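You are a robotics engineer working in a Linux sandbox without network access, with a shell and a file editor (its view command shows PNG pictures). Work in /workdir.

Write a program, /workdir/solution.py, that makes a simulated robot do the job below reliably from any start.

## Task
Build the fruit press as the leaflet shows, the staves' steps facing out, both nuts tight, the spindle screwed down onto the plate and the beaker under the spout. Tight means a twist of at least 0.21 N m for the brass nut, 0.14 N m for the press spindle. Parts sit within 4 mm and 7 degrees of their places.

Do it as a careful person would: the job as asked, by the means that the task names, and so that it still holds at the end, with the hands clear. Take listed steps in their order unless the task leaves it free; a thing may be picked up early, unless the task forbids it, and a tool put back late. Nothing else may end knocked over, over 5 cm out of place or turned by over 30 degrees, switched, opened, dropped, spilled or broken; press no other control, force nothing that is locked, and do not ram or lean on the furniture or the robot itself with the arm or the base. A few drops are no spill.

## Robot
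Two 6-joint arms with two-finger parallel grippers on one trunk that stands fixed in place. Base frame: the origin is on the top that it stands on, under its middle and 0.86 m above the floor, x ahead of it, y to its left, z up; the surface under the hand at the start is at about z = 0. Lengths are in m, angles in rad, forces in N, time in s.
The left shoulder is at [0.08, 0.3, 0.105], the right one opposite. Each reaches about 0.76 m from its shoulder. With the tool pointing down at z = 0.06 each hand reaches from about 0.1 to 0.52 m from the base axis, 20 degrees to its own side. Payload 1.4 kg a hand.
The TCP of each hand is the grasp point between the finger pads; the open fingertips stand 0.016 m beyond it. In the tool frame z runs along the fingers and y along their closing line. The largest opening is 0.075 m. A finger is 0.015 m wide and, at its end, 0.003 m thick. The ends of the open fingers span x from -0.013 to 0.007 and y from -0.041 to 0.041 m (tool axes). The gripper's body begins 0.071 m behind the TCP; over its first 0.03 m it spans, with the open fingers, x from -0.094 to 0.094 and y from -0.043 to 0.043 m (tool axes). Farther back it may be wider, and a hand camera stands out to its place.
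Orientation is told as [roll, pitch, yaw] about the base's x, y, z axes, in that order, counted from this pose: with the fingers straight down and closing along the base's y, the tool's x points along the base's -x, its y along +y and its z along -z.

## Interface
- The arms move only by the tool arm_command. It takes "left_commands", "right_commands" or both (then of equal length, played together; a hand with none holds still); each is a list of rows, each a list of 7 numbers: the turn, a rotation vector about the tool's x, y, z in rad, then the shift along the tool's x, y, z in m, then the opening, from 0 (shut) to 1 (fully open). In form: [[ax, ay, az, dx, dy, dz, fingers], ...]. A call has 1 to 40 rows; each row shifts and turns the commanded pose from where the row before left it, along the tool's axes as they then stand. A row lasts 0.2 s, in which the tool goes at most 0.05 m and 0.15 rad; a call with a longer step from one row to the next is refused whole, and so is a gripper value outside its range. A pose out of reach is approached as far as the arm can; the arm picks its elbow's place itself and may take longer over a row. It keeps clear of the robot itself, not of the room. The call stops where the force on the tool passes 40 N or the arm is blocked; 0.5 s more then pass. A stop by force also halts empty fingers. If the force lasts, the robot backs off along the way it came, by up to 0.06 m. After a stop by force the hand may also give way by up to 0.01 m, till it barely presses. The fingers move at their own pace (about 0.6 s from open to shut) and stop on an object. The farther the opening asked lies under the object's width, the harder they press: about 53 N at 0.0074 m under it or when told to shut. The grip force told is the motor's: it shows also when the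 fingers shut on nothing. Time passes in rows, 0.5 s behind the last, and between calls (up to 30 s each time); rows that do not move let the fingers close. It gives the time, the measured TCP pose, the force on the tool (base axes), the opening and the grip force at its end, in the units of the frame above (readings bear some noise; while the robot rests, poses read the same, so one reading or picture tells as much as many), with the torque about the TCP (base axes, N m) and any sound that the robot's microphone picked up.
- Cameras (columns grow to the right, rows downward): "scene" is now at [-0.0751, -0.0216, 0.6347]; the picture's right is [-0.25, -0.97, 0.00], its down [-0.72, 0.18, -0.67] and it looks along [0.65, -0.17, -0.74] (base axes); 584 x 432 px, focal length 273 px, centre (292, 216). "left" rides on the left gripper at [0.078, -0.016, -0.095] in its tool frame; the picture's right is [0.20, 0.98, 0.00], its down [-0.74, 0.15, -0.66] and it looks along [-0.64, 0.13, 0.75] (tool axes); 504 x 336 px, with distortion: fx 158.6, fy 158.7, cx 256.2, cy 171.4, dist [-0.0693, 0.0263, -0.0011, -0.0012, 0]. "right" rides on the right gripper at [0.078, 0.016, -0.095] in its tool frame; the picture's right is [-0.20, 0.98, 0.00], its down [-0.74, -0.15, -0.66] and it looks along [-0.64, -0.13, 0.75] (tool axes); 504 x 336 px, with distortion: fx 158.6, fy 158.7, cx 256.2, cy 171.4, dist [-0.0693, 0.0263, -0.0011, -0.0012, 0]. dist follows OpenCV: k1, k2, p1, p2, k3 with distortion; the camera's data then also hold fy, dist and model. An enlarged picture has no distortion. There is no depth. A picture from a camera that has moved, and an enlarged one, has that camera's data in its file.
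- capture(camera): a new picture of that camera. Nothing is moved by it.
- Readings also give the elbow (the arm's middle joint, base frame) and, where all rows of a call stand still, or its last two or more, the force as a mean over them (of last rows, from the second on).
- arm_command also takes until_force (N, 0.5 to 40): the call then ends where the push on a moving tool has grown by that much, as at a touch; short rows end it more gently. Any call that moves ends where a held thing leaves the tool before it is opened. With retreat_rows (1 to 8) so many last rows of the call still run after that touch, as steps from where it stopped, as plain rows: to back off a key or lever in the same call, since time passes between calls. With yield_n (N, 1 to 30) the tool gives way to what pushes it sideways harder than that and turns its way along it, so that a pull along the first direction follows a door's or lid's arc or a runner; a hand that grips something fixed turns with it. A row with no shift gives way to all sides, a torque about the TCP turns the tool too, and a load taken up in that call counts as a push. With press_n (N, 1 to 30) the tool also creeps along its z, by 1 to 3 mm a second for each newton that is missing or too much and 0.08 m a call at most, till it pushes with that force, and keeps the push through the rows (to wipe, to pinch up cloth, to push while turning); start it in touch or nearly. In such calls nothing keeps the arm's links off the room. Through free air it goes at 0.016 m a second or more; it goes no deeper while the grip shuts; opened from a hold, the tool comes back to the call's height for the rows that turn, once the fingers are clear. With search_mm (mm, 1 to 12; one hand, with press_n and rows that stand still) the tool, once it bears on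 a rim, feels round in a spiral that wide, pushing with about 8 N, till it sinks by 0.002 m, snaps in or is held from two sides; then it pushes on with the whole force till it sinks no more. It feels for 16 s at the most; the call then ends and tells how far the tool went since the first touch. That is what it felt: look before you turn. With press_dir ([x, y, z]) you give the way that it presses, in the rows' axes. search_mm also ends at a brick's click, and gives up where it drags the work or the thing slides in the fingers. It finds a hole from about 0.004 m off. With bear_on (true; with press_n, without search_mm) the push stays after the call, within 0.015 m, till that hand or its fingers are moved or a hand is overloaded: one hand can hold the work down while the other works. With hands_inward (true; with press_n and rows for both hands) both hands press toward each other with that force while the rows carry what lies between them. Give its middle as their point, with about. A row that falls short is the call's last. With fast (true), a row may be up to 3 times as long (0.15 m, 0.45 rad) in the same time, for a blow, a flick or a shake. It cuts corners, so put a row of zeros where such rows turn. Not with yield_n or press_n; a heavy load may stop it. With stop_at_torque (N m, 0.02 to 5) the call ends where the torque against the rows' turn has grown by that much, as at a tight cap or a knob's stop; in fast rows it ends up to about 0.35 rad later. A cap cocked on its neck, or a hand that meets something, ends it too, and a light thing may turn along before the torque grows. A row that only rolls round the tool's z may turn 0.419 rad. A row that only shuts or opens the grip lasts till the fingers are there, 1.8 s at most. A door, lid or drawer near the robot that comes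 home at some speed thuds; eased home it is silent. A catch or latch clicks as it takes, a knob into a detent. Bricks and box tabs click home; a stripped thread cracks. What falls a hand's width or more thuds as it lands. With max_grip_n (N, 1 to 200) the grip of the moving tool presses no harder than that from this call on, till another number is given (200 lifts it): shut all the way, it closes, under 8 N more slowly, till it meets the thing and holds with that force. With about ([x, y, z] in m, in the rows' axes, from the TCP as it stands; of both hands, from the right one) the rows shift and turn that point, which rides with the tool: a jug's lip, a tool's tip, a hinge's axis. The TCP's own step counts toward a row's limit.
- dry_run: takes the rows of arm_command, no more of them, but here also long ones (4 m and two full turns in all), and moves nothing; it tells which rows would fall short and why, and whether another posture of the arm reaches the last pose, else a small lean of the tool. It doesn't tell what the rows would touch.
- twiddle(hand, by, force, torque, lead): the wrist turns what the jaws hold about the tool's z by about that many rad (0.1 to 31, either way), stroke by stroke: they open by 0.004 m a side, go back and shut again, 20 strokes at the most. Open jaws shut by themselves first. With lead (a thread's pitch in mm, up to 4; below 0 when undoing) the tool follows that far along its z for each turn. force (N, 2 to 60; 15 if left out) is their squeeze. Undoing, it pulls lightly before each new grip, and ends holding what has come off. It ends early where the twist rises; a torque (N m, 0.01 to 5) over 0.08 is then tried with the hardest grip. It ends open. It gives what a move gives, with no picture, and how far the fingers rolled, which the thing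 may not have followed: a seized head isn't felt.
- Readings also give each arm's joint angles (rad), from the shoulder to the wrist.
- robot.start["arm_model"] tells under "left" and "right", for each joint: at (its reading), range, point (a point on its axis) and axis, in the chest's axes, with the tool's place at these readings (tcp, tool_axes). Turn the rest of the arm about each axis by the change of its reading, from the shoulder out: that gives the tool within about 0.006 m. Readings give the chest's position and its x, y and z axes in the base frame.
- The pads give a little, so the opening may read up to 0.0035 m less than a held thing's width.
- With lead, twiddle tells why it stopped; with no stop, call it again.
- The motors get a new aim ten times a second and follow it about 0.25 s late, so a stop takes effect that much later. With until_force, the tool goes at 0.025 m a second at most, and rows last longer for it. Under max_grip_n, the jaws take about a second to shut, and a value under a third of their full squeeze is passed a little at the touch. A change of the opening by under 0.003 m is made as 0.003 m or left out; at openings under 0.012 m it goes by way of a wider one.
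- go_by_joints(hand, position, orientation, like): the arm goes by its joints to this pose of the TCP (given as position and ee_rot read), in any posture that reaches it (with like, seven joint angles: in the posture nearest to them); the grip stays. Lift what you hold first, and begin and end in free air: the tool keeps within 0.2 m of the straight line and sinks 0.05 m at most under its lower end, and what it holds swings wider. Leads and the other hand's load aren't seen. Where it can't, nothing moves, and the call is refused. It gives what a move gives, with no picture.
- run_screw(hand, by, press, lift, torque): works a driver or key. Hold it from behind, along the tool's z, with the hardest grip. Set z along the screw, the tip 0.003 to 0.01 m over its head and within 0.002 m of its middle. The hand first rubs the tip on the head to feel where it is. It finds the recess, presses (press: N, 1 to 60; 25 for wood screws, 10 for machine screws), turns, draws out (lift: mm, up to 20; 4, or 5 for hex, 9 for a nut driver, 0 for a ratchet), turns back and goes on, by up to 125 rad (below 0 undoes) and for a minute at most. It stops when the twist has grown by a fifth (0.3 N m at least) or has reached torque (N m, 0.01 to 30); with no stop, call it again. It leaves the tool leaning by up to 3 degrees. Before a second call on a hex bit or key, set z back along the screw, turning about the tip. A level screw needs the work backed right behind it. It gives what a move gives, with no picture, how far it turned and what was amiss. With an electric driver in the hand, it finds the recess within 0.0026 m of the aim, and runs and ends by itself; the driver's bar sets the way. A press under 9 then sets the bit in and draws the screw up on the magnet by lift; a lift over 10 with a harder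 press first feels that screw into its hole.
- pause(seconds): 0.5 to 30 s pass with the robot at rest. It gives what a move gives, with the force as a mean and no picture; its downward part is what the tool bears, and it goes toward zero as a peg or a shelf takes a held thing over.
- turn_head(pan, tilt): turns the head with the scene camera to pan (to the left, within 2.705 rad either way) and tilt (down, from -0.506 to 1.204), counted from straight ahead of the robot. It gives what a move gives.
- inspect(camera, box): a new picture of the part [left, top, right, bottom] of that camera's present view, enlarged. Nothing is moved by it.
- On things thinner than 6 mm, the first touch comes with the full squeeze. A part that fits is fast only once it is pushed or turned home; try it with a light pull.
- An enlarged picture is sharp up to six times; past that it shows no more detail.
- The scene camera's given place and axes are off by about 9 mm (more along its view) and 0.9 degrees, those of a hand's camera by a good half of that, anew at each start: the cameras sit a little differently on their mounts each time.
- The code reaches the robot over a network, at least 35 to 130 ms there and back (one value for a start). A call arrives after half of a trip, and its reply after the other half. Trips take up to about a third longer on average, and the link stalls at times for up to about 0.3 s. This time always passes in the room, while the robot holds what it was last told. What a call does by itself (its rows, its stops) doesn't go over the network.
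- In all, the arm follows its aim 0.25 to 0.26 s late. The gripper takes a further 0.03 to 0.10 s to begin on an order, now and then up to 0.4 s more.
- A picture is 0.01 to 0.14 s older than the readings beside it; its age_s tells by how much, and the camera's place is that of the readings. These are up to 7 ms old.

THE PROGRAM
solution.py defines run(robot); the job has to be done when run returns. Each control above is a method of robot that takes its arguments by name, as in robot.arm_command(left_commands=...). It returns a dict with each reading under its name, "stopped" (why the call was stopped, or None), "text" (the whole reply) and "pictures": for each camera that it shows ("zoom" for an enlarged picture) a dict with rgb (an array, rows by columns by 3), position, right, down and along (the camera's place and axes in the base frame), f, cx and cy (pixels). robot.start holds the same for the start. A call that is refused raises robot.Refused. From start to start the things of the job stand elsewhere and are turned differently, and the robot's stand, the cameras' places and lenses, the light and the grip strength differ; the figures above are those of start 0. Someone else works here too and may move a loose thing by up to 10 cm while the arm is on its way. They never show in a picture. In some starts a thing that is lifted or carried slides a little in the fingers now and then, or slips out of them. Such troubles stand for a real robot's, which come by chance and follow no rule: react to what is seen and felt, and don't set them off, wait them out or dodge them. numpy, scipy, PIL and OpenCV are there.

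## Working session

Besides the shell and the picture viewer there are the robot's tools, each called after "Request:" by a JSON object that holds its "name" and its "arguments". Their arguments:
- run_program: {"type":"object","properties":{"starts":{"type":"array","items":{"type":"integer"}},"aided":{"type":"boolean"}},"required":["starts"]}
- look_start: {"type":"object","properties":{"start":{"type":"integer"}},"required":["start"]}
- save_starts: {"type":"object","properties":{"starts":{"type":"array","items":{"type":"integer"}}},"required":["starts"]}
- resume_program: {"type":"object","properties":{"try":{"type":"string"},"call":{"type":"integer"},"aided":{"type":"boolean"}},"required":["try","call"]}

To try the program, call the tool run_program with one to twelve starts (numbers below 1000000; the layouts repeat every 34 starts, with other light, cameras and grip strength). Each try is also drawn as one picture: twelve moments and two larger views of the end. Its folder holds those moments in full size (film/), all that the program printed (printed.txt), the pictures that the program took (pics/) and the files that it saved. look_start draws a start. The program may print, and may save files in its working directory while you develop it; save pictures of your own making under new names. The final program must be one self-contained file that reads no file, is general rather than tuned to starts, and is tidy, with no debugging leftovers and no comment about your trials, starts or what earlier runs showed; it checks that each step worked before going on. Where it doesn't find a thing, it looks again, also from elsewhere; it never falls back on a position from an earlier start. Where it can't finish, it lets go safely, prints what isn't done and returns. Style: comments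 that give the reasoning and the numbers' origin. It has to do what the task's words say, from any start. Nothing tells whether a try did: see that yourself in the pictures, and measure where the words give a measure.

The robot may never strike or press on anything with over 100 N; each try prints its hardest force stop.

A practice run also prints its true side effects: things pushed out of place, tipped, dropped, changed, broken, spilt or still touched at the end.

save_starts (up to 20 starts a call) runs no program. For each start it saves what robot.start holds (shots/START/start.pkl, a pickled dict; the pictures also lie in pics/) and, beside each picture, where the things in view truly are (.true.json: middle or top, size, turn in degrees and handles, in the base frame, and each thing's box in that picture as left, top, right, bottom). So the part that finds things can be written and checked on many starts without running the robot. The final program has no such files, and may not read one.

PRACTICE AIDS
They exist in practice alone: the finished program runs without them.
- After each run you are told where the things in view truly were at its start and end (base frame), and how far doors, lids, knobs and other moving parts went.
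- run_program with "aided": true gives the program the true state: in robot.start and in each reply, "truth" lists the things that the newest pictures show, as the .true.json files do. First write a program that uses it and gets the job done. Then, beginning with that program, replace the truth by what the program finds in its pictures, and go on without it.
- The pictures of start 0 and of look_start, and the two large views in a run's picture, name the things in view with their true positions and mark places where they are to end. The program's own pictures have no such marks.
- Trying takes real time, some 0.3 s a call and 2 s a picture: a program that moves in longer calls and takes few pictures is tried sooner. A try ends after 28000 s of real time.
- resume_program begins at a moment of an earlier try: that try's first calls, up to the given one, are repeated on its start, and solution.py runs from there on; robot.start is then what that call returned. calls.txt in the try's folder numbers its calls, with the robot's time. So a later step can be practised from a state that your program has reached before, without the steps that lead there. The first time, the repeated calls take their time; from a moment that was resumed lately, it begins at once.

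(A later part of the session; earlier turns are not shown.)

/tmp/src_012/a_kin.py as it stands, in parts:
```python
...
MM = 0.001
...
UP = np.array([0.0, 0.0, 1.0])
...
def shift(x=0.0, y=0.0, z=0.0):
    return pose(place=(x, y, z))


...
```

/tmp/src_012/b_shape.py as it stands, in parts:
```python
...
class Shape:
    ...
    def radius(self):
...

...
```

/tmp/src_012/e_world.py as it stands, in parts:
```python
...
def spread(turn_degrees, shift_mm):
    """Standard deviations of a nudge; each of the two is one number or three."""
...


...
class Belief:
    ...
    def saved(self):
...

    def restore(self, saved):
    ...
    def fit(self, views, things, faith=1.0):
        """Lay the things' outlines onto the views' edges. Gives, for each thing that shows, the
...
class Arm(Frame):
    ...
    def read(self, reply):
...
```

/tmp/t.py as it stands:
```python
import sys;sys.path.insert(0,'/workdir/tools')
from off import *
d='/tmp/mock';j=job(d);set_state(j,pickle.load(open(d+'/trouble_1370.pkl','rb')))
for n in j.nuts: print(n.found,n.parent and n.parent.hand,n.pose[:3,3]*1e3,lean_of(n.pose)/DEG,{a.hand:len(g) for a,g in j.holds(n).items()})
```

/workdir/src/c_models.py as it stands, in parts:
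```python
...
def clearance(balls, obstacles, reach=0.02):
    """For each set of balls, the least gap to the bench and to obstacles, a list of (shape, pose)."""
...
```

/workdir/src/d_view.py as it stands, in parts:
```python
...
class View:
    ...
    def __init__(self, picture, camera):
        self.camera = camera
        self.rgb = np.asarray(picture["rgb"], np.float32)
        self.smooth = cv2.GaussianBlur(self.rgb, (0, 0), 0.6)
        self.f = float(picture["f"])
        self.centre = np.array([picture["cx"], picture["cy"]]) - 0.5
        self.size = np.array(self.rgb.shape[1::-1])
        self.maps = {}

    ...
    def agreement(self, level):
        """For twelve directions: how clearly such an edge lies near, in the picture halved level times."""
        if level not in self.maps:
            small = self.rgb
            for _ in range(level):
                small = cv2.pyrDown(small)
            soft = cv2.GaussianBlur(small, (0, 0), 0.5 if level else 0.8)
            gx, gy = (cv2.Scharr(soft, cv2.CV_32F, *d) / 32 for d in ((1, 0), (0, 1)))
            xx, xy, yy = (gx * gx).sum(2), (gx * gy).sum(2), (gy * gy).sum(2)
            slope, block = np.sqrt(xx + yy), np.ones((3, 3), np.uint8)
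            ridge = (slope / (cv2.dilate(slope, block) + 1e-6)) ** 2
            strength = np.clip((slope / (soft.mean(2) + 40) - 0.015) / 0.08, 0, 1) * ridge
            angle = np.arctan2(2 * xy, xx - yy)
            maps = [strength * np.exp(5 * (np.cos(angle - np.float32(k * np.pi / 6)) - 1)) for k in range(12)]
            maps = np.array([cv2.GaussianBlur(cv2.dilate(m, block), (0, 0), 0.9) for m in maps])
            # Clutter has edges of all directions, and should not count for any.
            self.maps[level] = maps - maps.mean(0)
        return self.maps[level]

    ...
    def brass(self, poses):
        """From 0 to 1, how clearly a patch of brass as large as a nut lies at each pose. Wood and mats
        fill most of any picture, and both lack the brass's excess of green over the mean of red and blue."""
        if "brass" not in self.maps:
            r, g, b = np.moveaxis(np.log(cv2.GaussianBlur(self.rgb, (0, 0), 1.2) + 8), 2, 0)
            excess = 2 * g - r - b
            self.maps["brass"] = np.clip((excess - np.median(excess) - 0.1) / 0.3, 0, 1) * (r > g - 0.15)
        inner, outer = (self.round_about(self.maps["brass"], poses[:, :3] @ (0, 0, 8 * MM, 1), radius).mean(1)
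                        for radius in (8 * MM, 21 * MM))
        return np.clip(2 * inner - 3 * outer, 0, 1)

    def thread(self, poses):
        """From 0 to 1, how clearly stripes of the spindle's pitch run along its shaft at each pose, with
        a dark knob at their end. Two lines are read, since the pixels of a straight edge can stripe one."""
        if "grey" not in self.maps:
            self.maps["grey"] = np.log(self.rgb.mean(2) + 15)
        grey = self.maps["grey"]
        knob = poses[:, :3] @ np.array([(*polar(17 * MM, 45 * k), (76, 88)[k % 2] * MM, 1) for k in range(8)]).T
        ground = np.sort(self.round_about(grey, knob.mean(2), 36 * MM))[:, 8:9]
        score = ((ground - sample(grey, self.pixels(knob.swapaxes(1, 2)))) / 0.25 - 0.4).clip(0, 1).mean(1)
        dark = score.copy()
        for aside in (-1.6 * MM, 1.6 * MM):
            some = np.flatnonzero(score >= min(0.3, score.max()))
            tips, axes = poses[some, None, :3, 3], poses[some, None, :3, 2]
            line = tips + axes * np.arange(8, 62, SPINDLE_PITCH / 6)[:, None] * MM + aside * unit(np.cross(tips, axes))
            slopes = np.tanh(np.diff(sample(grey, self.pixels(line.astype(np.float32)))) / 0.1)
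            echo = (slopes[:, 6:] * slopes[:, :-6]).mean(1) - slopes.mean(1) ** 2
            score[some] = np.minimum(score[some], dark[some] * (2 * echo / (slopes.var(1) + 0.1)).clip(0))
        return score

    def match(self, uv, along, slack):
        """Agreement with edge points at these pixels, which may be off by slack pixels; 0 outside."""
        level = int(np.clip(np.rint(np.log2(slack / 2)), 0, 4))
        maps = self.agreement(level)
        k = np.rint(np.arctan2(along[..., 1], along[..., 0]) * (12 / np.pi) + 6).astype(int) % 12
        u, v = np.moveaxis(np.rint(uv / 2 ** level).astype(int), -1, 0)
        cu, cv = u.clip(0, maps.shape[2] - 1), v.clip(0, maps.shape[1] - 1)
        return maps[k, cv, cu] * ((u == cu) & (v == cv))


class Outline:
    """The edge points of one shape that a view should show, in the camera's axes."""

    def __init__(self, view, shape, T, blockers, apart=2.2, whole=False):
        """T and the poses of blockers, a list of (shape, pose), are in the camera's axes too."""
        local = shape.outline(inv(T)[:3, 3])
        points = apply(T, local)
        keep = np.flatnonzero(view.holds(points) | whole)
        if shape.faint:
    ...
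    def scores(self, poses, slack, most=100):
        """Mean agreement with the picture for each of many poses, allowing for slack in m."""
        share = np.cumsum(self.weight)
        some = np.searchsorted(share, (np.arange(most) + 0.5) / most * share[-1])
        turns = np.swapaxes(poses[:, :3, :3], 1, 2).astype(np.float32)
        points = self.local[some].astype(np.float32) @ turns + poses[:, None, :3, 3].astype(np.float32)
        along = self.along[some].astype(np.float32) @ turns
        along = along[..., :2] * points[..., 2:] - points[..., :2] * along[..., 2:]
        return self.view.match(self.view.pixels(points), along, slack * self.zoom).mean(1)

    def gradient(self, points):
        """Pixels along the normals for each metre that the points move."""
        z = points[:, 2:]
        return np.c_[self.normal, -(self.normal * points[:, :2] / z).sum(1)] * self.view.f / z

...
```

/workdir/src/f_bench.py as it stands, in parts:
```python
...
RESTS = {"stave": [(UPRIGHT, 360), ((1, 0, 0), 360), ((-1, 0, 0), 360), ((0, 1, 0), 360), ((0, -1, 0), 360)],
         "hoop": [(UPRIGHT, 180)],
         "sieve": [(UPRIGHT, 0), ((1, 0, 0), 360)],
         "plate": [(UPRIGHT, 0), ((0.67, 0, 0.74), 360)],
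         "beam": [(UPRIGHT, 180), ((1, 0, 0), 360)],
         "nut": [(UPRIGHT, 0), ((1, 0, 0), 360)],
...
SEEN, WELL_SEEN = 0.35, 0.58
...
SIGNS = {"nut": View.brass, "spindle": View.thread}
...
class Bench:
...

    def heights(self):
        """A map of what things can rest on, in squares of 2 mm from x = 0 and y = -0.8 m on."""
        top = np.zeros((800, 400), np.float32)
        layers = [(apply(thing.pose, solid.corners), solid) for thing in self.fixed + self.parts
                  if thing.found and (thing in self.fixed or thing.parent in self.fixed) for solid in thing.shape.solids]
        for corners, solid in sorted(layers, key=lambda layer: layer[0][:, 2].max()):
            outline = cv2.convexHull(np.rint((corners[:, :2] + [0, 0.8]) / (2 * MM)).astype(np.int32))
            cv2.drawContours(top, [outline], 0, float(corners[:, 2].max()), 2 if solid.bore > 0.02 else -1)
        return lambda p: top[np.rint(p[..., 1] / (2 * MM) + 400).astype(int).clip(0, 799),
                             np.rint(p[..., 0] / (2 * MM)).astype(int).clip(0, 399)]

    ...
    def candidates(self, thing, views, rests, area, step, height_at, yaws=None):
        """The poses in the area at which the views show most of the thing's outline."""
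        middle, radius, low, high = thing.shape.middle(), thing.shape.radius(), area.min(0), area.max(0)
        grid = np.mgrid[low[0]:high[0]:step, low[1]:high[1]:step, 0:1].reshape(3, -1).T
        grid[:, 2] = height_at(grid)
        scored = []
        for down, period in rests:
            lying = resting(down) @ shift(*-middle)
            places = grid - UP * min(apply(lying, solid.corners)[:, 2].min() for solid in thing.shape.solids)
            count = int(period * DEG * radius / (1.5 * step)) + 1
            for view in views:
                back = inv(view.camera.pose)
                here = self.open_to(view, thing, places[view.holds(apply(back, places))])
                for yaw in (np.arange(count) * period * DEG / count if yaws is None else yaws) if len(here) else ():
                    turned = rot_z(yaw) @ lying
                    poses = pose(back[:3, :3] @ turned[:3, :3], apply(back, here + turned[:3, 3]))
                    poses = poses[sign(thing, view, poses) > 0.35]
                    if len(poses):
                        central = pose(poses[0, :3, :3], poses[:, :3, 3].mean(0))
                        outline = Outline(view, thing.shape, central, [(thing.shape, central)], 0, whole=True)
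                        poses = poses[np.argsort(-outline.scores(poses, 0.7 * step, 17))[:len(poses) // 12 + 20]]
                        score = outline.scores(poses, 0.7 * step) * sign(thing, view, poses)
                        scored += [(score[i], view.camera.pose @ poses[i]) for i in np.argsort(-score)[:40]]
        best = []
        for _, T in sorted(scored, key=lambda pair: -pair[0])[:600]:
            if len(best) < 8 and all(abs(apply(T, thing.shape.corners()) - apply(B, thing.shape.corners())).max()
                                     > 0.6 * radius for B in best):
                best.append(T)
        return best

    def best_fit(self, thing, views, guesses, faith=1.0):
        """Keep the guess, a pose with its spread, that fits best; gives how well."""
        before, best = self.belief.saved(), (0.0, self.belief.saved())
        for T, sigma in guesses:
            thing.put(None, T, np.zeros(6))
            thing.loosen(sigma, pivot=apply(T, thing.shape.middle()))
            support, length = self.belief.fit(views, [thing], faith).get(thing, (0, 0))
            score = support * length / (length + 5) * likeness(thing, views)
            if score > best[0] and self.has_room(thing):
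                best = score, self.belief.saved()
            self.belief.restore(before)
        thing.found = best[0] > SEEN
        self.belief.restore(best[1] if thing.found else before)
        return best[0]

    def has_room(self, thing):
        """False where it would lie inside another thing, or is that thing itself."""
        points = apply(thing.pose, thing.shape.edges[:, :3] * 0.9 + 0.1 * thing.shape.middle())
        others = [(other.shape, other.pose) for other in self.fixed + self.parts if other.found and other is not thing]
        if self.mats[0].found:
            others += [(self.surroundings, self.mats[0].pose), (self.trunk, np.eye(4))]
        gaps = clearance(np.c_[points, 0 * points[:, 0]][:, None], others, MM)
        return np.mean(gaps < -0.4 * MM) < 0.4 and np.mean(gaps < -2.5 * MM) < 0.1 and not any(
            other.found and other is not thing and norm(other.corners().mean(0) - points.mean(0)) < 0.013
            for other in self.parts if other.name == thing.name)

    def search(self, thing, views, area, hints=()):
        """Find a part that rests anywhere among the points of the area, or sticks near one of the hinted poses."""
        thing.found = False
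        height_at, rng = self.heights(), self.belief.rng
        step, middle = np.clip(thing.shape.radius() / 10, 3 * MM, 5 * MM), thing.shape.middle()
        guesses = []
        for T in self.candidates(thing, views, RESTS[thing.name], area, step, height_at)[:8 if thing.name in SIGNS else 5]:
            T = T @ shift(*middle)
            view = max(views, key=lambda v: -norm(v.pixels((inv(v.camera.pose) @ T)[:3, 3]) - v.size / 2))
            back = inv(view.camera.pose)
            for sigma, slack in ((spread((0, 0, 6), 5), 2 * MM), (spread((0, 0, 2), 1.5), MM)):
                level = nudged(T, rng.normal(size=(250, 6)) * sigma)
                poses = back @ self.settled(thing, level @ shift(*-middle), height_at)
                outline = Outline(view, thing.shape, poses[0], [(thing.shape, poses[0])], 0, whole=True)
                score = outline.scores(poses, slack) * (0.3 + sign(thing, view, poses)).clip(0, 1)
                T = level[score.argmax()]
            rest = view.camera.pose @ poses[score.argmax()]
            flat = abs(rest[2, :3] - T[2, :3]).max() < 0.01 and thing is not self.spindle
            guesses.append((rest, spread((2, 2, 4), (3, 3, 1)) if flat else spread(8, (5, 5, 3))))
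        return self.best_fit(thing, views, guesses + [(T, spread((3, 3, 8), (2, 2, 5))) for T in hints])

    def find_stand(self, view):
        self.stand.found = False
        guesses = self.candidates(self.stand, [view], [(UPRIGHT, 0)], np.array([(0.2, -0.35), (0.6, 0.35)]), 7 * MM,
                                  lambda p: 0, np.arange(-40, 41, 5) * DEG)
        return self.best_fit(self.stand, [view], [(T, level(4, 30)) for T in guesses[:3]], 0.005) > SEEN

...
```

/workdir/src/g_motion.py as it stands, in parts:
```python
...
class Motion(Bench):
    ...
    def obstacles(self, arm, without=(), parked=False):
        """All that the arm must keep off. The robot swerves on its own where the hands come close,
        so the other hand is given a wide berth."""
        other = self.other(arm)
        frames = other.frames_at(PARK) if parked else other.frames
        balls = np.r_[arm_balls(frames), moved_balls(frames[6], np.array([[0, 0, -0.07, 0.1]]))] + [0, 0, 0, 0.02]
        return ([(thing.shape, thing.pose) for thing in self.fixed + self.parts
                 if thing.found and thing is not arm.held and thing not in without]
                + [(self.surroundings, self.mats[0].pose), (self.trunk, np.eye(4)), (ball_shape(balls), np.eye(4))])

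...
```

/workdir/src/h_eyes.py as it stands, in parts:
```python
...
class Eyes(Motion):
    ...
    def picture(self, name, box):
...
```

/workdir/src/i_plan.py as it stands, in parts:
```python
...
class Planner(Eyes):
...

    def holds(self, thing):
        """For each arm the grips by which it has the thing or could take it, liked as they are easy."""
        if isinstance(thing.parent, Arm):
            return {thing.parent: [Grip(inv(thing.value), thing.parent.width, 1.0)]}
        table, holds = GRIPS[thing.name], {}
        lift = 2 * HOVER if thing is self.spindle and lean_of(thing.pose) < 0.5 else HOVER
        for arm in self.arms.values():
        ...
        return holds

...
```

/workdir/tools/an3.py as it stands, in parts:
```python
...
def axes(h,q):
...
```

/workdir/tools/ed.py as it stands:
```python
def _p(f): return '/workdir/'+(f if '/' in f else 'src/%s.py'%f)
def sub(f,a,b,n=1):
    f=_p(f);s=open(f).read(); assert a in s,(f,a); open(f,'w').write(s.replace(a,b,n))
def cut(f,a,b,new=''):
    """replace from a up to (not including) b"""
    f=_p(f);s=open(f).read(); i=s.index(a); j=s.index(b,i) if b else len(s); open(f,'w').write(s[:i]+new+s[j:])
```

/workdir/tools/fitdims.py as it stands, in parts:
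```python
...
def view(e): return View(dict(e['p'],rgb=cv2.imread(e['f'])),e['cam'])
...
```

Request:
{"name": "run_program", "arguments": {"starts": [0,1,2,3,5,7,8,10,11,12,14,15]}}

```text
start 0: the program ran to its end; ended at 12 s after 16 calls; force stops 0; side effects: none; picture: runs/013_start0/film.png
truly, at the start (base frame, m): press stand middle [0.353, -0.12, 0.11], turned -84.0 degrees; oak stave middle [0.351, 0.255, 0.052], turned -85.0 degrees; oak stave middle [0.356, 0.204, 0.052], turned -85.0 degrees; oak stave middle [0.36, 0.152, 0.052], turned -85.0 degrees; oak stave middle [0.365, 0.1, 0.052], turned -85.0 degrees; oak stave middle [0.37, 0.048, 0.052], turned -85.0 degrees; oak stave middle [0.417, 0.262, 0.052], turned -85.0 degrees; oak stave middle [0.422, 0.21, 0.052], turned -85.0 degrees; oak stave middle [0.427, 0.158, 0.052], turned -85.0 degrees; oak stave middle [0.432, 0.106, 0.052], turned -85.0 degrees; oak stave middle [0.437, 0.055, 0.052], turned -85.0 degrees; steel hoop middle [0.244, 0.181, 0.027], turned -85.0 degrees; mash sieve middle [0.315, -0.324, 0.053], turned -135.0 degrees; press plate middle [0.175, -0.343, 0.017], turned -109.0 degrees; press beam middle [0.478, -0.384, 0.034], turned -85.0 degrees; juice beaker middle [0.222, 0.045, 0.034], turned -50.0 degrees
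truly, at the end (base frame, m): press stand middle [0.353, -0.12, 0.11], turned -84.0 degrees; oak stave middle [0.351, 0.255, 0.052], turned -85.0 degrees; oak stave middle [0.356, 0.204, 0.052], turned -85.0 degrees; oak stave middle [0.36, 0.152, 0.052], turned -85.0 degrees; oak stave middle [0.365, 0.1, 0.052], turned -85.0 degrees; oak stave middle [0.37, 0.048, 0.052], turned -85.0 degrees; oak stave middle [0.417, 0.262, 0.052], turned -85.0 degrees; oak stave middle [0.422, 0.21, 0.052], turned -85.0 degrees; oak stave middle [0.427, 0.158, 0.052], turned -85.0 degrees; oak stave middle [0.432, 0.106, 0.052], turned -85.0 degrees; oak stave middle [0.437, 0.055, 0.052], turned -85.0 degrees; steel hoop middle [0.244, 0.181, 0.027], turned -85.0 degrees; mash sieve middle [0.315, -0.324, 0.053], turned -135.0 degrees; press plate middle [0.175, -0.343, 0.017], turned -109.0 degrees; press beam middle [0.478, -0.384, 0.034], turned -85.0 degrees; juice beaker middle [0.222, 0.045, 0.034], turned -50.0 degrees
WATCHDOG 423

start 1: the program ran to its end; ended at 11 s after 16 calls; force stops 0; side effects: none; picture: runs/013_start1/film.png
truly, at the start (base frame, m): press stand middle [0.312, 0.12, 0.11], turned -101.0 degrees; oak stave middle [0.461, 0.476, 0.052], turned -100.0 degrees; oak stave middle [0.453, 0.424, 0.052], turned -100.0 degrees; oak stave middle [0.444, 0.373, 0.052], turned -100.0 degrees; oak stave middle [0.436, 0.322, 0.052], turned -100.0 degrees; oak stave middle [0.427, 0.27, 0.052], turned -100.0 degrees; oak stave middle [0.527, 0.465, 0.052], turned -100.0 degrees; oak stave middle [0.519, 0.413, 0.052], turned -100.0 degrees; oak stave middle [0.51, 0.362, 0.052], turned -100.0 degrees; oak stave middle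 [0.502, 0.311, 0.052], turned -100.0 degrees; oak stave middle [0.493, 0.259, 0.052], turned -100.0 degrees; steel hoop middle [0.339, 0.431, 0.027], turned -100.0 degrees; mash sieve middle [0.338, -0.08, 0.053], turned -100.0 degrees; press plate middle [0.19, -0.058, 0.029], turned 134.0 degrees; press beam middle [0.42, -0.175, 0.034], turned -100.0 degrees; juice beaker middle [0.246, 0.306, 0.034], turned -88.0 degrees
truly, at the end (base frame, m): press stand middle [0.312, 0.12, 0.11], turned -101.0 degrees; oak stave middle [0.461, 0.476, 0.052], turned -100.0 degrees; oak stave middle [0.453, 0.424, 0.052], turned -100.0 degrees; oak stave middle [0.444, 0.373, 0.052], turned -100.0 degrees; oak stave middle [0.436, 0.322, 0.052], turned -100.0 degrees; oak stave middle [0.427, 0.27, 0.052], turned -100.0 degrees; oak stave middle [0.527, 0.465, 0.052], turned -100.0 degrees; oak stave middle [0.519, 0.413, 0.052], turned -100.0 degrees; oak stave middle [0.51, 0.362, 0.052], turned -100.0 degrees; oak stave middle [0.502, 0.311, 0.052], turned -100.0 degrees; oak stave middle [0.493, 0.259, 0.052], turned -100.0 degrees; steel hoop middle [0.339, 0.431, 0.027], turned -100.0 degrees; mash sieve middle [0.338, -0.08, 0.053], turned -100.0 degrees; press plate middle [0.19, -0.058, 0.029], turned 134.0 degrees; press beam middle [0.42, -0.175, 0.034], turned -100.0 degrees; juice beaker middle [0.246, 0.306, 0.034], turned -88.0 degrees
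WATCHDOG 314

start 2: the program ran to its end; ended at 10 s after 16 calls; force stops 0; side effects: none; picture: runs/013_start2/film.png
truly, at the start (base frame, m): press stand middle [0.297, -0.133, 0.11], turned -90.0 degrees; oak stave middle [0.377, 0.244, 0.052], turned -92.0 degrees; oak stave middle [0.374, 0.192, 0.052], turned -92.0 degrees; oak stave middle [0.372, 0.14, 0.052], turned -92.0 degrees; oak stave middle [0.37, 0.088, 0.052], turned -92.0 degrees; oak stave middle [0.368, 0.036, 0.052], turned -92.0 degrees; oak stave middle [0.443, 0.241, 0.052], turned -92.0 degrees; oak stave middle [0.441, 0.189, 0.052], turned -92.0 degrees; oak stave middle [0.439, 0.137, 0.052], turned -92.0 degrees; oak stave middle [0.437, 0.085, 0.052], turned -92.0 degrees; oak stave middle [0.435, 0.033, 0.052], turned -92.0 degrees; steel hoop middle [0.261, 0.185, 0.027], turned -92.0 degrees; mash sieve middle [0.322, -0.322, 0.053], turned -92.0 degrees; press plate middle [0.224, -0.351, 0.029], turned -2.0 degrees; press beam middle [0.416, -0.406, 0.034], turned -92.0 degrees; juice beaker middle [0.255, 0.05, 0.034], turned -92.0 degrees
truly, at the end (base frame, m): press stand middle [0.297, -0.133, 0.11], turned -90.0 degrees; oak stave middle [0.377, 0.244, 0.052], turned -92.0 degrees; oak stave middle [0.374, 0.192, 0.052], turned -92.0 degrees; oak stave middle [0.372, 0.14, 0.052], turned -92.0 degrees; oak stave middle [0.37, 0.088, 0.052], turned -92.0 degrees; oak stave middle [0.368, 0.036, 0.052], turned -92.0 degrees; oak stave middle [0.443, 0.241, 0.052], turned -92.0 degrees; oak stave middle [0.441, 0.189, 0.052], turned -92.0 degrees; oak stave middle [0.439, 0.137, 0.052], turned -92.0 degrees; oak stave middle [0.437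, 0.085, 0.052], turned -92.0 degrees; oak stave middle [0.435, 0.033, 0.052], turned -92.0 degrees; steel hoop middle [0.261, 0.185, 0.027], turned -92.0 degrees; mash sieve middle [0.322, -0.322, 0.053], turned -92.0 degrees; press plate middle [0.224, -0.351, 0.029], turned -2.0 degrees; press beam middle [0.416, -0.406, 0.034], turned -92.0 degrees; juice beaker middle [0.255, 0.05, 0.034], turned -92.0 degrees
WATCHDOG 457

start 3: the program ran to its end; ended at 9 s after 16 calls; force stops 0; side effects: none; picture: runs/013_start3/film.png
truly, at the start (base frame, m): press stand middle [0.339, -0.06, 0.11], turned -95.0 degrees; oak stave middle [0.416, 0.311, 0.052], turned -95.0 degrees; oak stave middle [0.412, 0.259, 0.052], turned -95.0 degrees; oak stave middle [0.407, 0.207, 0.052], turned -95.0 degrees; oak stave middle [0.403, 0.156, 0.052], turned -95.0 degrees; oak stave middle [0.399, 0.104, 0.052], turned -95.0 degrees; oak stave middle [0.483, 0.306, 0.052], turned -95.0 degrees; oak stave middle [0.478, 0.254, 0.052], turned -95.0 degrees; oak stave middle [0.474, 0.202, 0.052], turned -95.0 degrees; oak stave middle [0.47, 0.15, 0.052], turned -95.0 degrees; oak stave middle [0.465, 0.098, 0.052], turned -95.0 degrees; steel hoop middle [0.298, 0.257, 0.027], turned -95.0 degrees; mash sieve middle [0.339, -0.252, 0.053], turned -95.0 degrees; press plate middle [0.168, -0.241, 0.027], turned 154.0 degrees; press beam middle [0.429, -0.34, 0.034], turned -95.0 degrees; juice beaker middle [0.177, 0.114, 0.022], turned -19.0 degrees
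truly, at the end (base frame, m): press stand middle [0.339, -0.06, 0.11], turned -95.0 degrees; oak stave middle [0.416, 0.311, 0.052], turned -95.0 degrees; oak stave middle [0.412, 0.259, 0.052], turned -95.0 degrees; oak stave middle [0.407, 0.207, 0.052], turned -95.0 degrees; oak stave middle [0.403, 0.156, 0.052], turned -95.0 degrees; oak stave middle [0.399, 0.104, 0.052], turned -95.0 degrees; oak stave middle [0.483, 0.306, 0.052], turned -95.0 degrees; oak stave middle [0.478, 0.254, 0.052], turned -95.0 degrees; oak stave middle [0.474, 0.202, 0.052], turned -95.0 degrees; oak stave middle [0.47, 0.15, 0.052], turned -95.0 degrees; oak stave middle [0.465, 0.098, 0.052], turned -95.0 degrees; steel hoop middle [0.298, 0.257, 0.027], turned -95.0 degrees; mash sieve middle [0.339, -0.252, 0.053], turned -95.0 degrees; press plate middle [0.168, -0.241, 0.027], turned 154.0 degrees; press beam middle [0.429, -0.34, 0.034], turned -95.0 degrees; juice beaker middle [0.177, 0.114, 0.022], turned -19.0 degrees
WATCHDOG 443

start 5: the program did not end by itself; ended at 9 s after 16 calls; force stops 0; side effects: none; picture: runs/013_start5/film.png
truly, at the start (base frame, m): press stand middle [0.373, -0.115, 0.11], turned -82.0 degrees; oak stave middle [0.367, 0.264, 0.052], turned -82.0 degrees; oak stave middle [0.374, 0.212, 0.052], turned -82.0 degrees; oak stave middle [0.381, 0.161, 0.052], turned -82.0 degrees; oak stave middle [0.389, 0.109, 0.052], turned -82.0 degrees; oak stave middle [0.396, 0.058, 0.052], turned -82.0 degrees; oak stave middle [0.434, 0.273, 0.052], turned -82.0 degrees; oak stave middle [0.441, 0.221, 0.052], turned -82.0 degrees; oak stave middle [0.448, 0.17, 0.052], turned -82.0 degrees; oak stave middle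 [0.455, 0.118, 0.052], turned -82.0 degrees; oak stave middle [0.462, 0.067, 0.052], turned -82.0 degrees; steel hoop middle [0.264, 0.185, 0.027], turned -82.0 degrees; mash sieve middle [0.375, -0.302, 0.053], turned -4.0 degrees; press plate middle [0.244, -0.309, 0.027], turned 12.0 degrees; press beam middle [0.522, -0.369, 0.034], turned -82.0 degrees; juice beaker middle [0.172, 0.031, 0.022], turned -82.0 degrees
truly, at the end (base frame, m): press stand middle [0.373, -0.115, 0.11], turned -82.0 degrees; oak stave middle [0.367, 0.264, 0.052], turned -82.0 degrees; oak stave middle [0.374, 0.212, 0.052], turned -82.0 degrees; oak stave middle [0.381, 0.161, 0.052], turned -82.0 degrees; oak stave middle [0.389, 0.109, 0.052], turned -82.0 degrees; oak stave middle [0.396, 0.058, 0.052], turned -82.0 degrees; oak stave middle [0.434, 0.273, 0.052], turned -82.0 degrees; oak stave middle [0.441, 0.221, 0.052], turned -82.0 degrees; oak stave middle [0.448, 0.17, 0.052], turned -82.0 degrees; oak stave middle [0.455, 0.118, 0.052], turned -82.0 degrees; oak stave middle [0.462, 0.067, 0.052], turned -82.0 degrees; steel hoop middle [0.264, 0.185, 0.027], turned -82.0 degrees; mash sieve middle [0.375, -0.302, 0.053], turned -4.0 degrees; press plate middle [0.244, -0.309, 0.027], turned 12.0 degrees; press beam middle [0.522, -0.369, 0.034], turned -82.0 degrees; juice beaker middle [0.172, 0.031, 0.022], turned -82.0 degrees
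WATCHDOG 332

start 7: the program ran to its end; ended at 11 s after 19 calls; force stops 0; side effects: none; picture: runs/013_start7/film.png
truly, at the start (base frame, m): press stand middle [0.311, -0.107, 0.11], turned -90.0 degrees; oak stave middle [0.344, 0.264, 0.052], turned -90.0 degrees; oak stave middle [0.344, 0.212, 0.052], turned -90.0 degrees; oak stave middle [0.344, 0.16, 0.052], turned -90.0 degrees; oak stave middle [0.343, 0.108, 0.052], turned -90.0 degrees; oak stave middle [0.343, 0.056, 0.052], turned -90.0 degrees; oak stave middle [0.411, 0.263, 0.052], turned -90.0 degrees; oak stave middle [0.411, 0.211, 0.052], turned -90.0 degrees; oak stave middle [0.411, 0.159, 0.052], turned -90.0 degrees; oak stave middle [0.41, 0.107, 0.052], turned -90.0 degrees; oak stave middle [0.41, 0.055, 0.052], turned -90.0 degrees; steel hoop middle [0.231, 0.2, 0.027], turned -90.0 degrees; mash sieve middle [0.311, -0.304, 0.053], turned -90.0 degrees; press plate middle [0.172, -0.348, 0.029], turned -137.0 degrees; press beam middle [0.408, -0.385, 0.034], turned -90.0 degrees; juice beaker middle [0.113, 0.073, 0.022], turned -89.0 degrees
truly, at the end (base frame, m): press stand middle [0.311, -0.107, 0.11], turned -90.0 degrees; oak stave middle [0.344, 0.264, 0.052], turned -90.0 degrees; oak stave middle [0.344, 0.212, 0.052], turned -90.0 degrees; oak stave middle [0.344, 0.16, 0.052], turned -90.0 degrees; oak stave middle [0.343, 0.108, 0.052], turned -90.0 degrees; oak stave middle [0.343, 0.056, 0.052], turned -90.0 degrees; oak stave middle [0.411, 0.263, 0.052], turned -90.0 degrees; oak stave middle [0.411, 0.211, 0.052], turned -90.0 degrees; oak stave middle [0.411, 0.159, 0.052], turned -90.0 degrees; oak stave middle [0.41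, 0.107, 0.052], turned -90.0 degrees; oak stave middle [0.41, 0.055, 0.052], turned -90.0 degrees; steel hoop middle [0.231, 0.2, 0.027], turned -90.0 degrees; mash sieve middle [0.311, -0.304, 0.053], turned -90.0 degrees; press plate middle [0.172, -0.348, 0.029], turned -137.0 degrees; press beam middle [0.408, -0.385, 0.034], turned -90.0 degrees; juice beaker middle [0.113, 0.073, 0.022], turned -89.0 degrees
WATCHDOG 418

start 8: the program ran to its end; ended at 11 s after 16 calls; force stops 0; side effects: none; picture: runs/013_start8/film.png
truly, at the start (base frame, m): press stand middle [0.319, -0.025, 0.11], turned -85.0 degrees; oak stave middle [0.331, 0.354, 0.052], turned -85.0 degrees; oak stave middle [0.335, 0.302, 0.052], turned -85.0 degrees; oak stave middle [0.34, 0.25, 0.052], turned -85.0 degrees; oak stave middle [0.345, 0.198, 0.052], turned -85.0 degrees; oak stave middle [0.349, 0.146, 0.052], turned -85.0 degrees; oak stave middle [0.398, 0.36, 0.052], turned -85.0 degrees; oak stave middle [0.402, 0.308, 0.052], turned -85.0 degrees; oak stave middle [0.407, 0.256, 0.052], turned -85.0 degrees; oak stave middle [0.411, 0.204, 0.052], turned -85.0 degrees; oak stave middle [0.416, 0.152, 0.052], turned -85.0 degrees; steel hoop middle [0.224, 0.28, 0.027], turned -85.0 degrees; mash sieve middle [0.359, -0.238, 0.053], turned 44.0 degrees; press plate middle [0.219, -0.217, 0.029], turned 7.0 degrees; press beam middle [0.455, -0.286, 0.034], turned -85.0 degrees; juice beaker middle [0.14, 0.116, 0.028], turned 16.0 degrees
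truly, at the end (base frame, m): press stand middle [0.319, -0.025, 0.11], turned -85.0 degrees; oak stave middle [0.331, 0.354, 0.052], turned -85.0 degrees; oak stave middle [0.335, 0.302, 0.052], turned -85.0 degrees; oak stave middle [0.34, 0.25, 0.052], turned -85.0 degrees; oak stave middle [0.345, 0.198, 0.052], turned -85.0 degrees; oak stave middle [0.349, 0.146, 0.052], turned -85.0 degrees; oak stave middle [0.398, 0.36, 0.052], turned -85.0 degrees; oak stave middle [0.402, 0.308, 0.052], turned -85.0 degrees; oak stave middle [0.407, 0.256, 0.052], turned -85.0 degrees; oak stave middle [0.411, 0.204, 0.052], turned -85.0 degrees; oak stave middle [0.416, 0.152, 0.052], turned -85.0 degrees; steel hoop middle [0.224, 0.28, 0.027], turned -85.0 degrees; mash sieve middle [0.359, -0.238, 0.053], turned 44.0 degrees; press plate middle [0.219, -0.217, 0.029], turned 7.0 degrees; press beam middle [0.455, -0.286, 0.034], turned -85.0 degrees; juice beaker middle [0.14, 0.116, 0.028], turned 16.0 degrees
WATCHDOG 421

start 10: the program ran to its end; ended at 9 s after 16 calls; force stops 0; side effects: none; picture: runs/013_start10/film.png
truly, at the start (base frame, m): press stand middle [0.308, 0.009, 0.11], turned -80.0 degrees; oak stave middle [0.319, 0.392, 0.052], turned -81.0 degrees; oak stave middle [0.328, 0.341, 0.052], turned -81.0 degrees; oak stave middle [0.336, 0.29, 0.052], turned -81.0 degrees; oak stave middle [0.345, 0.239, 0.052], turned -81.0 degrees; oak stave middle [0.353, 0.187, 0.052], turned -81.0 degrees; oak stave middle [0.386, 0.403, 0.052], turned -81.0 degrees; oak stave middle [0.394, 0.352, 0.052], turned -81.0 degrees; oak stave middle [0.402, 0.301, 0.052], turned -81.0 degrees; oak stave middle [0.411,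 0.249, 0.052], turned -81.0 degrees; oak stave middle [0.419, 0.198, 0.052], turned -81.0 degrees; steel hoop middle [0.218, 0.311, 0.027], turned -81.0 degrees; mash sieve middle [0.4, -0.215, 0.053], turned -70.0 degrees; press plate middle [0.252, -0.192, 0.029], turned -163.0 degrees; press beam middle [0.488, -0.244, 0.034], turned -81.0 degrees; juice beaker middle [0.188, 0.171, 0.034], turned 139.0 degrees
truly, at the end (base frame, m): press stand middle [0.308, 0.009, 0.11], turned -80.0 degrees; oak stave middle [0.319, 0.392, 0.052], turned -81.0 degrees; oak stave middle [0.328, 0.341, 0.052], turned -81.0 degrees; oak stave middle [0.336, 0.29, 0.052], turned -81.0 degrees; oak stave middle [0.345, 0.239, 0.052], turned -81.0 degrees; oak stave middle [0.353, 0.187, 0.052], turned -81.0 degrees; oak stave middle [0.386, 0.403, 0.052], turned -81.0 degrees; oak stave middle [0.394, 0.352, 0.052], turned -81.0 degrees; oak stave middle [0.402, 0.301, 0.052], turned -81.0 degrees; oak stave middle [0.411, 0.249, 0.052], turned -81.0 degrees; oak stave middle [0.419, 0.198, 0.052], turned -81.0 degrees; steel hoop middle [0.218, 0.311, 0.027], turned -81.0 degrees; mash sieve middle [0.4, -0.215, 0.053], turned -70.0 degrees; press plate middle [0.252, -0.192, 0.029], turned -163.0 degrees; press beam middle [0.488, -0.244, 0.034], turned -81.0 degrees; juice beaker middle [0.188, 0.171, 0.034], turned 139.0 degrees
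WATCHDOG 439

start 11: the program ran to its end; ended at 12 s after 16 calls; force stops 0; side effects: none; picture: runs/013_start11/film.png
truly, at the start (base frame, m): press stand middle [0.338, 0.159, 0.11], turned -103.0 degrees; oak stave middle [0.468, 0.515, 0.052], turned -103.0 degrees; oak stave middle [0.456, 0.464, 0.052], turned -103.0 degrees; oak stave middle [0.444, 0.414, 0.052], turned -103.0 degrees; oak stave middle [0.433, 0.363, 0.052], turned -103.0 degrees; oak stave middle [0.421, 0.312, 0.052], turned -103.0 degrees; oak stave middle [0.533, 0.5, 0.052], turned -103.0 degrees; oak stave middle [0.522, 0.449, 0.052], turned -103.0 degrees; oak stave middle [0.51, 0.398, 0.052], turned -103.0 degrees; oak stave middle [0.498, 0.348, 0.052], turned -103.0 degrees; oak stave middle [0.486, 0.297, 0.052], turned -103.0 degrees; steel hoop middle [0.344, 0.478, 0.027], turned -103.0 degrees; mash sieve middle [0.278, -0.075, 0.053], turned -56.0 degrees; press plate middle [0.124, -0.005, 0.024], turned -91.0 degrees; press beam middle [0.386, -0.131, 0.034], turned -103.0 degrees; juice beaker middle [0.218, 0.415, 0.022], turned 109.0 degrees
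truly, at the end (base frame, m): press stand middle [0.338, 0.159, 0.11], turned -103.0 degrees; oak stave middle [0.468, 0.515, 0.052], turned -103.0 degrees; oak stave middle [0.456, 0.464, 0.052], turned -103.0 degrees; oak stave middle [0.444, 0.414, 0.052], turned -103.0 degrees; oak stave middle [0.433, 0.363, 0.052], turned -103.0 degrees; oak stave middle [0.421, 0.312, 0.052], turned -103.0 degrees; oak stave middle [0.533, 0.5, 0.052], turned -103.0 degrees; oak stave middle [0.522, 0.449, 0.052], turned -103.0 degrees; oak stave middle [0.51, 0.398, 0.052], turned -103.0 degrees; oak stave middle [0.498, 0.348, 0.052], turned -103.0 degrees; oak stave middle [0.486, 0.297, 0.052], turned -103.0 degrees; steel hoop middle [0.344, 0.478, 0.027], turned -103.0 degrees; mash sieve middle [0.278, -0.075, 0.053], turned -56.0 degrees; press plate middle [0.124, -0.005, 0.024], turned -91.0 degrees; press beam middle [0.386, -0.131, 0.034], turned -103.0 degrees; juice beaker middle [0.218, 0.415, 0.022], turned 109.0 degrees
WATCHDOG 438

start 12: the program ran to its end; ended at 11 s after 16 calls; force stops 0; side effects: none; picture: runs/013_start12/film.png
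truly, at the start (base frame, m): press stand middle [0.337, 0.137, 0.11], turned -98.0 degrees; oak stave middle [0.437, 0.5, 0.052], turned -99.0 degrees; oak stave middle [0.429, 0.448, 0.052], turned -99.0 degrees; oak stave middle [0.421, 0.397, 0.052], turned -99.0 degrees; oak stave middle [0.414, 0.345, 0.052], turned -99.0 degrees; oak stave middle [0.406, 0.294, 0.052], turned -99.0 degrees; oak stave middle [0.503, 0.49, 0.052], turned -99.0 degrees; oak stave middle [0.496, 0.438, 0.052], turned -99.0 degrees; oak stave middle [0.488, 0.387, 0.052], turned -99.0 degrees; oak stave middle [0.48, 0.335, 0.052], turned -99.0 degrees; oak stave middle [0.472, 0.284, 0.052], turned -99.0 degrees; steel hoop middle [0.316, 0.453, 0.027], turned -99.0 degrees; mash sieve middle [0.326, -0.055, 0.053], turned -98.0 degrees; press plate middle [0.132, 0.019, 0.017], turned 158.0 degrees; press beam middle [0.411, -0.148, 0.034], turned -98.0 degrees; juice beaker middle [0.173, 0.292, 0.022], turned 121.0 degrees
truly, at the end (base frame, m): press stand middle [0.337, 0.137, 0.11], turned -98.0 degrees; oak stave middle [0.437, 0.5, 0.052], turned -99.0 degrees; oak stave middle [0.429, 0.448, 0.052], turned -99.0 degrees; oak stave middle [0.421, 0.397, 0.052], turned -99.0 degrees; oak stave middle [0.414, 0.345, 0.052], turned -99.0 degrees; oak stave middle [0.406, 0.294, 0.052], turned -99.0 degrees; oak stave middle [0.503, 0.49, 0.052], turned -99.0 degrees; oak stave middle [0.496, 0.438, 0.052], turned -99.0 degrees; oak stave middle [0.488, 0.387, 0.052], turned -99.0 degrees; oak stave middle [0.48, 0.335, 0.052], turned -99.0 degrees; oak stave middle [0.472, 0.284, 0.052], turned -99.0 degrees; steel hoop middle [0.316, 0.453, 0.027], turned -99.0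 degrees; mash sieve middle [0.326, -0.055, 0.053], turned -98.0 degrees; press plate middle [0.132, 0.019, 0.017], turned 158.0 degrees; press beam middle [0.411, -0.148, 0.034], turned -98.0 degrees; juice beaker middle [0.173, 0.292, 0.022], turned 121.0 degrees
WATCHDOG 460

start 14: the program ran to its end; ended at 9 s after 16 calls; force stops 0; side effects: none; picture: runs/013_start14/film.png
truly, at the start (base frame, m): press stand middle [0.348, -0.002, 0.11], turned -85.0 degrees; oak stave middle [0.358, 0.377, 0.052], turned -85.0 degrees; oak stave middle [0.363, 0.325, 0.052], turned -85.0 degrees; oak stave middle [0.368, 0.273, 0.052], turned -85.0 degrees; oak stave middle [0.373, 0.222, 0.052], turned -85.0 degrees; oak stave middle [0.378, 0.17, 0.052], turned -85.0 degrees; oak stave middle [0.424, 0.383, 0.052], turned -85.0 degrees; oak stave middle [0.429, 0.331, 0.052], turned -85.0 degrees; oak stave middle [0.434, 0.28, 0.052], turned -85.0 degrees; oak stave middle [0.439, 0.228, 0.052], turned -85.0 degrees; oak stave middle [0.444, 0.176, 0.052], turned -85.0 degrees; steel hoop middle [0.251, 0.302, 0.027], turned -85.0 degrees; mash sieve middle [0.332, -0.247, 0.053], turned -176.0 degrees; press plate middle [0.184, -0.261, 0.017], turned -117.0 degrees; press beam middle [0.486, -0.262, 0.034], turned -85.0 degrees; juice beaker middle [0.15, 0.117, 0.022], turned 141.0 degrees
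truly, at the end (base frame, m): press stand middle [0.348, -0.002, 0.11], turned -85.0 degrees; oak stave middle [0.358, 0.377, 0.052], turned -85.0 degrees; oak stave middle [0.363, 0.325, 0.052], turned -85.0 degrees; oak stave middle [0.368, 0.273, 0.052], turned -85.0 degrees; oak stave middle [0.373, 0.222, 0.052], turned -85.0 degrees; oak stave middle [0.378, 0.17, 0.052], turned -85.0 degrees; oak stave middle [0.424, 0.383, 0.052], turned -85.0 degrees; oak stave middle [0.429, 0.331, 0.052], turned -85.0 degrees; oak stave middle [0.434, 0.28, 0.052], turned -85.0 degrees; oak stave middle [0.439, 0.228, 0.052], turned -85.0 degrees; oak stave middle [0.444, 0.176, 0.052], turned -85.0 degrees; steel hoop middle [0.251, 0.302, 0.027], turned -85.0 degrees; mash sieve middle [0.332, -0.247, 0.053], turned -176.0 degrees; press plate middle [0.184, -0.261, 0.017], turned -117.0 degrees; press beam middle [0.486, -0.262, 0.034], turned -85.0 degrees; juice beaker middle [0.15, 0.117, 0.022], turned 141.0 degrees
WATCHDOG 438

start 15: the program ran to its end; ended at 9 s after 16 calls; force stops 0; side effects: none; picture: runs/013_start15/film.png
truly, at the start (base frame, m): press stand middle [0.328, 0.01, 0.11], turned -82.0 degrees; oak stave middle [0.312, 0.381, 0.052], turned -83.0 degrees; oak stave middle [0.318, 0.33, 0.052], turned -83.0 degrees; oak stave middle [0.324, 0.278, 0.052], turned -83.0 degrees; oak stave middle [0.33, 0.226, 0.052], turned -83.0 degrees; oak stave middle [0.336, 0.175, 0.052], turned -83.0 degrees; oak stave middle [0.378, 0.389, 0.052], turned -83.0 degrees; oak stave middle [0.384, 0.337, 0.052], turned -83.0 degrees; oak stave middle [0.39, 0.286, 0.052], turned -83.0 degrees; oak stave middle [0.396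, 0.234, 0.052], turned -83.0 degrees; oak stave middle [0.402, 0.183, 0.052], turned -83.0 degrees; steel hoop middle [0.207, 0.305, 0.027], turned -83.0 degrees; mash sieve middle [0.331, -0.167, 0.053], turned 111.0 degrees; press plate middle [0.185, -0.195, 0.024], turned 122.0 degrees; press beam middle [0.477, -0.244, 0.034], turned -82.0 degrees; juice beaker middle [0.112, 0.126, 0.022], turned 122.0 degrees
truly, at the end (base frame, m): press stand middle [0.328, 0.01, 0.11], turned -82.0 degrees; oak stave middle [0.312, 0.381, 0.052], turned -83.0 degrees; oak stave middle [0.318, 0.33, 0.052], turned -83.0 degrees; oak stave middle [0.324, 0.278, 0.052], turned -83.0 degrees; oak stave middle [0.33, 0.226, 0.052], turned -83.0 degrees; oak stave middle [0.336, 0.175, 0.052], turned -83.0 degrees; oak stave middle [0.378, 0.389, 0.052], turned -83.0 degrees; oak stave middle [0.384, 0.337, 0.052], turned -83.0 degrees; oak stave middle [0.39, 0.286, 0.052], turned -83.0 degrees; oak stave middle [0.396, 0.234, 0.052], turned -83.0 degrees; oak stave middle [0.402, 0.183, 0.052], turned -83.0 degrees; steel hoop middle [0.207, 0.305, 0.027], turned -83.0 degrees; mash sieve middle [0.331, -0.167, 0.053], turned 111.0 degrees; press plate middle [0.185, -0.195, 0.024], turned 122.0 degrees; press beam middle [0.477, -0.244, 0.034], turned -82.0 degrees; juice beaker middle [0.112, 0.126, 0.022], turned 122.0 degrees
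WATCHDOG 457
```

```bash
cd /workdir && python - <<'E'
exec(open('tools/ed.py').read())
cut('d_view','        self.rgb = np.asarray','    def holds','''        self.rgb = np.asarray(picture["rgb"], np.uint8)
        self.f = float(picture["f"])
        self.centre = float(picture["cx"]) - 0.5, float(picture["cy"]) - 0.5
        self.size = np.array(self.rgb.shape[1::-1])
        self.maps = {}

    @functools.cached_property
    def smooth(self):
        return cv2.GaussianBlur(np.float32(self.rgb), (0, 0), 0.6)

    def pixels(self, points):
        """Pixels of points given in the camera's axes."""
        scale = self.f / np.maximum(points[..., 2], 0.01)
        return np.stack([points[..., k] * scale + self.centre[k] for k in (0, 1)], -1)

''')
sub('d_view','            small = self.rgb\n','            small = np.float32(self.rgb)\n')
sub('d_view','self.maps[level] = maps - maps.mean(0)','self.maps[level] = np.rint(127 * (maps - maps.mean(0))).astype(np.int8)')
sub('d_view','cv2.GaussianBlur(self.rgb, (0, 0), 1.2)','cv2.GaussianBlur(np.float32(self.rgb), (0, 0), 1.2)')
sub('d_view','np.log(self.rgb.mean(2) + 15)','np.log(self.rgb.mean(2, np.float32) + 15)')
cut('d_view','    def match(','class Outline','''    def match(self, points, along, slack):
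        """Agreement with edge points that run along these ways and may be off by slack pixels; 0 outside.
        For speed, x, y and z come first in both arrays."""
        level = int(np.clip(np.rint(np.log2(slack / 2)), 0, 4))
        maps, flat = self.agreement(level), points[:2] / np.maximum(points[2], 0.01)
        du, dv = along[:2] - flat * along[2]
        k = (np.arctan2(dv, du) * (12 / np.pi) + 18.5).astype(np.int32) % 12
        u, v = (np.rint((flat[i] * self.f + self.centre[i]) / 2 ** level).astype(np.int32) for i in (0, 1))
        _, rows, columns = maps.shape
        inside = (u >= 0) & (u < columns) & (v >= 0) & (v < rows)
        return maps.take((k * rows + v) * columns + u, mode="clip") * inside


''')
cut('d_view','        turns = np.swapaxes(poses[:, :3, :3], 1, 2).astype','    def gradient','''        rows = np.float32(poses[:, :3].swapaxes(0, 1))
        points = rows[..., :3] @ np.float32(self.local[some].T) + rows[..., 3:]
        along = rows[..., :3] @ np.float32(self.along[some].T)
        return self.view.match(points, along, slack * self.zoom).mean(1) / 127

''')
cut('f_bench','    def search(self','            T = T @ shift(*middle)','''    def guesses(self, thing, views, rests, area):
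        """The best candidates, each let down onto what is under it, with its spread."""
        height_at, rng = self.heights(), self.belief.rng
        step, middle = np.clip(thing.shape.radius() / 10, 3 * MM, 5 * MM), thing.shape.middle()
        guesses = []
        for T in self.candidates(thing, views, rests, area, step, height_at)[:8 if thing.name in SIGNS else 4]:
''')
cut('f_bench','        return self.best_fit(thing, views, guesses +','    def find_stand','''        return guesses

    def search(self, thing, views, area, hints=()):
        """Find a part that rests anywhere among the points of the area, or sticks near one of the hinted poses.
        The larger round parts nearly always stand upright, which is far quicker to try."""
        before, rests = self.belief.saved(), RESTS[thing.name]
        hinted = [(T, spread((3, 3, 8), (2, 2, 5))) for T in hints]
        for some in [rests[:1]] * (thing.round and thing.name not in SIGNS) + [rests]:
            self.belief.restore(before)
            thing.found = False
            score = self.best_fit(thing, views, self.guesses(thing, views, some, area) + hinted)
            if score > WELL_SEEN:
                break
        return score

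''')
sub('f_bench','''            support, length = self.belief.fit(views, [thing], faith).get(thing, (0, 0))
''','''            support, length = self.belief.fit(views, [thing], faith).get(thing, (0, 0))
''')
sub('f_bench','''        grid[:, 2] = height_at(grid)
''','''        grid[:, 2] = height_at(grid)
        if self.mats[0].found:
            grid = grid[clearance(np.c_[grid + 0.02 * UP, 0 * grid[:, 0]][:, None], self.scenery(), MM) > -0.03]
''')
sub('f_bench','''        if self.mats[0].found:
            others += [(self.surroundings, self.mats[0].pose), (self.trunk, np.eye(4))]
        gaps = clearance(np.c_[points, 0 * points[:, 0]][:, None], others, MM)''','''        gaps = clearance(np.c_[points, 0 * points[:, 0]][:, None], others + self.scenery(), MM)''')
sub('f_bench','''        if self.mats[0].found:
            grid = grid[''','''        grid = grid[''')
sub('f_bench','''    def heights(self''','''    def scenery(self):
        return [(self.surroundings, self.mats[0].pose)] * self.mats[0].found + [(self.trunk, np.eye(4))]

    def heights(self''')
sub('g_motion','+ [(self.surroundings, self.mats[0].pose), (self.trunk, np.eye(4)), (ball_shape','+ self.scenery() + [(ball_shape')
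E
grep -n "\.centre\|\.match(" src/*.py | cut -c1-140; OMP_NUM_THREADS=1 python /tmp/t.py | grep -v "^$" | cut -c1-260 | head -8
```

```text
src/b_shape.py:52:        self.centres, self.radii = balls[:, :3], balls[:, 3]
src/b_shape.py:53:        self.low, self.high = (self.centres - balls[:, 3:]).min(0), (self.centres + balls[:, 3:]).max(0)
src/b_shape.py:56:        return (cdist(points, self.centres) - self.radii).min(1)
src/b_shape.py:62:        rays, centres = points - eye, self.centres - eye
src/d_view.py:19:        self.centre = float(picture["cx"]) - 0.5, float(picture["cy"]) - 0.5
src/d_view.py:30:        return np.stack([points[..., k] * scale + self.centre[k] for k in (0, 1)], -1)
src/d_view.py:117:        u, v = (np.rint((flat[i] * self.f + self.centre[i]) / 2 ** level).astype(np.int32) for i in (0, 1))
src/d_view.py:166:        return self.view.match(points, along, slack * self.zoom).mean(1) / 127
import 80 ['39116'] 0s; views 96 ['51608'] 0s; sieve 0.65 195 ['111988'] 1s; plate 0.77 203 ['112020'] 2s; beaker 0.89 203 ['116392'] 2s; spindle 0.49 238 ['162740'] 14s; nut 0.72 257 ['180672'] 19s;          3330877 function calls (3327205 primitive calls) in
   Ordered by: internal time
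   List reduced from 332 to 9 due to restriction <9>
   ncalls  tottime  percall  cumtime  percall filename:lineno(function)
     1948    3.320    0.002    8.179    0.004 /workdir/src/d_view.py:91(thread)
   146790    3.285    0.000    3.285    0.000 {method 'reduce' of 'numpy.ufunc' objects}
     3226    2.414    0.001    4.587    0.001 /workdir/src/d_view.py:74(round_about)
     9277    1.692    0.000    1.692    0.000 {remap}
```

```bash
cd /workdir && OMP_NUM_THREADS=1 timeout 570 python tools/mock.py 1 2>&1 | grep "line\b" | tail -8 | cut -c1-100; grep "SEARCH\|PLAN\|TROU" /tmp/mock/log.txt | tail -8 | cut -c1-100
```

```text
  File "/workdir/solution.py", line 2389, in fit_staves
  File "/workdir/solution.py", line 2384, in lower_in
  File "/workdir/solution.py", line 2541, in <lambda>
  File "/workdir/solution.py", line 2597, in _
  File "/workdir/solution.py", line 2350, in install
  File "/workdir/solution.py", line 1802, in review
  File "/workdir/solution.py", line 1664, in shows
  File "/workdir/solution.py", line 1210, in likeness
85 97/36/36 SEARCH nut 2 0.28 [ 167.2 -158.7   11.7] lean 3
89 104/36/37 SEARCH nut 2 0.16 [428.6 252.7  13.4] lean 90
93 104/38/38 PLAN stave 9 left score 0.30 spot [155.    4.7   0. ] w 24 tilt 30 [ 2.  0. 72.]
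103 113/38/38 PLAN stave 9 left score 0.16 spot [199.4  65.3  18. ] w 23 tilt 30 [ 2.   0.  72.5]
126 132/39/40 PLAN stave 9 right score 0.46 home w 9 tilt 30 [ 3.  0. 73.]
138 144/40/40 PLAN stave 9 right score 0.77 home w 8 tilt 30 [ 3.   0.3 73.5]
166 156/42/43 PLAN stave 5 left score 0.56 spot [445.3   2.6   0. ] w 9 tilt 35 [ 3.  0. 73.]
178 167/43/43 PLAN stave 5 left score 0.61 spot [ 234.6 -111.8   12. ] w 8 tilt 35 [ 3.  -0.3 73.5]
```

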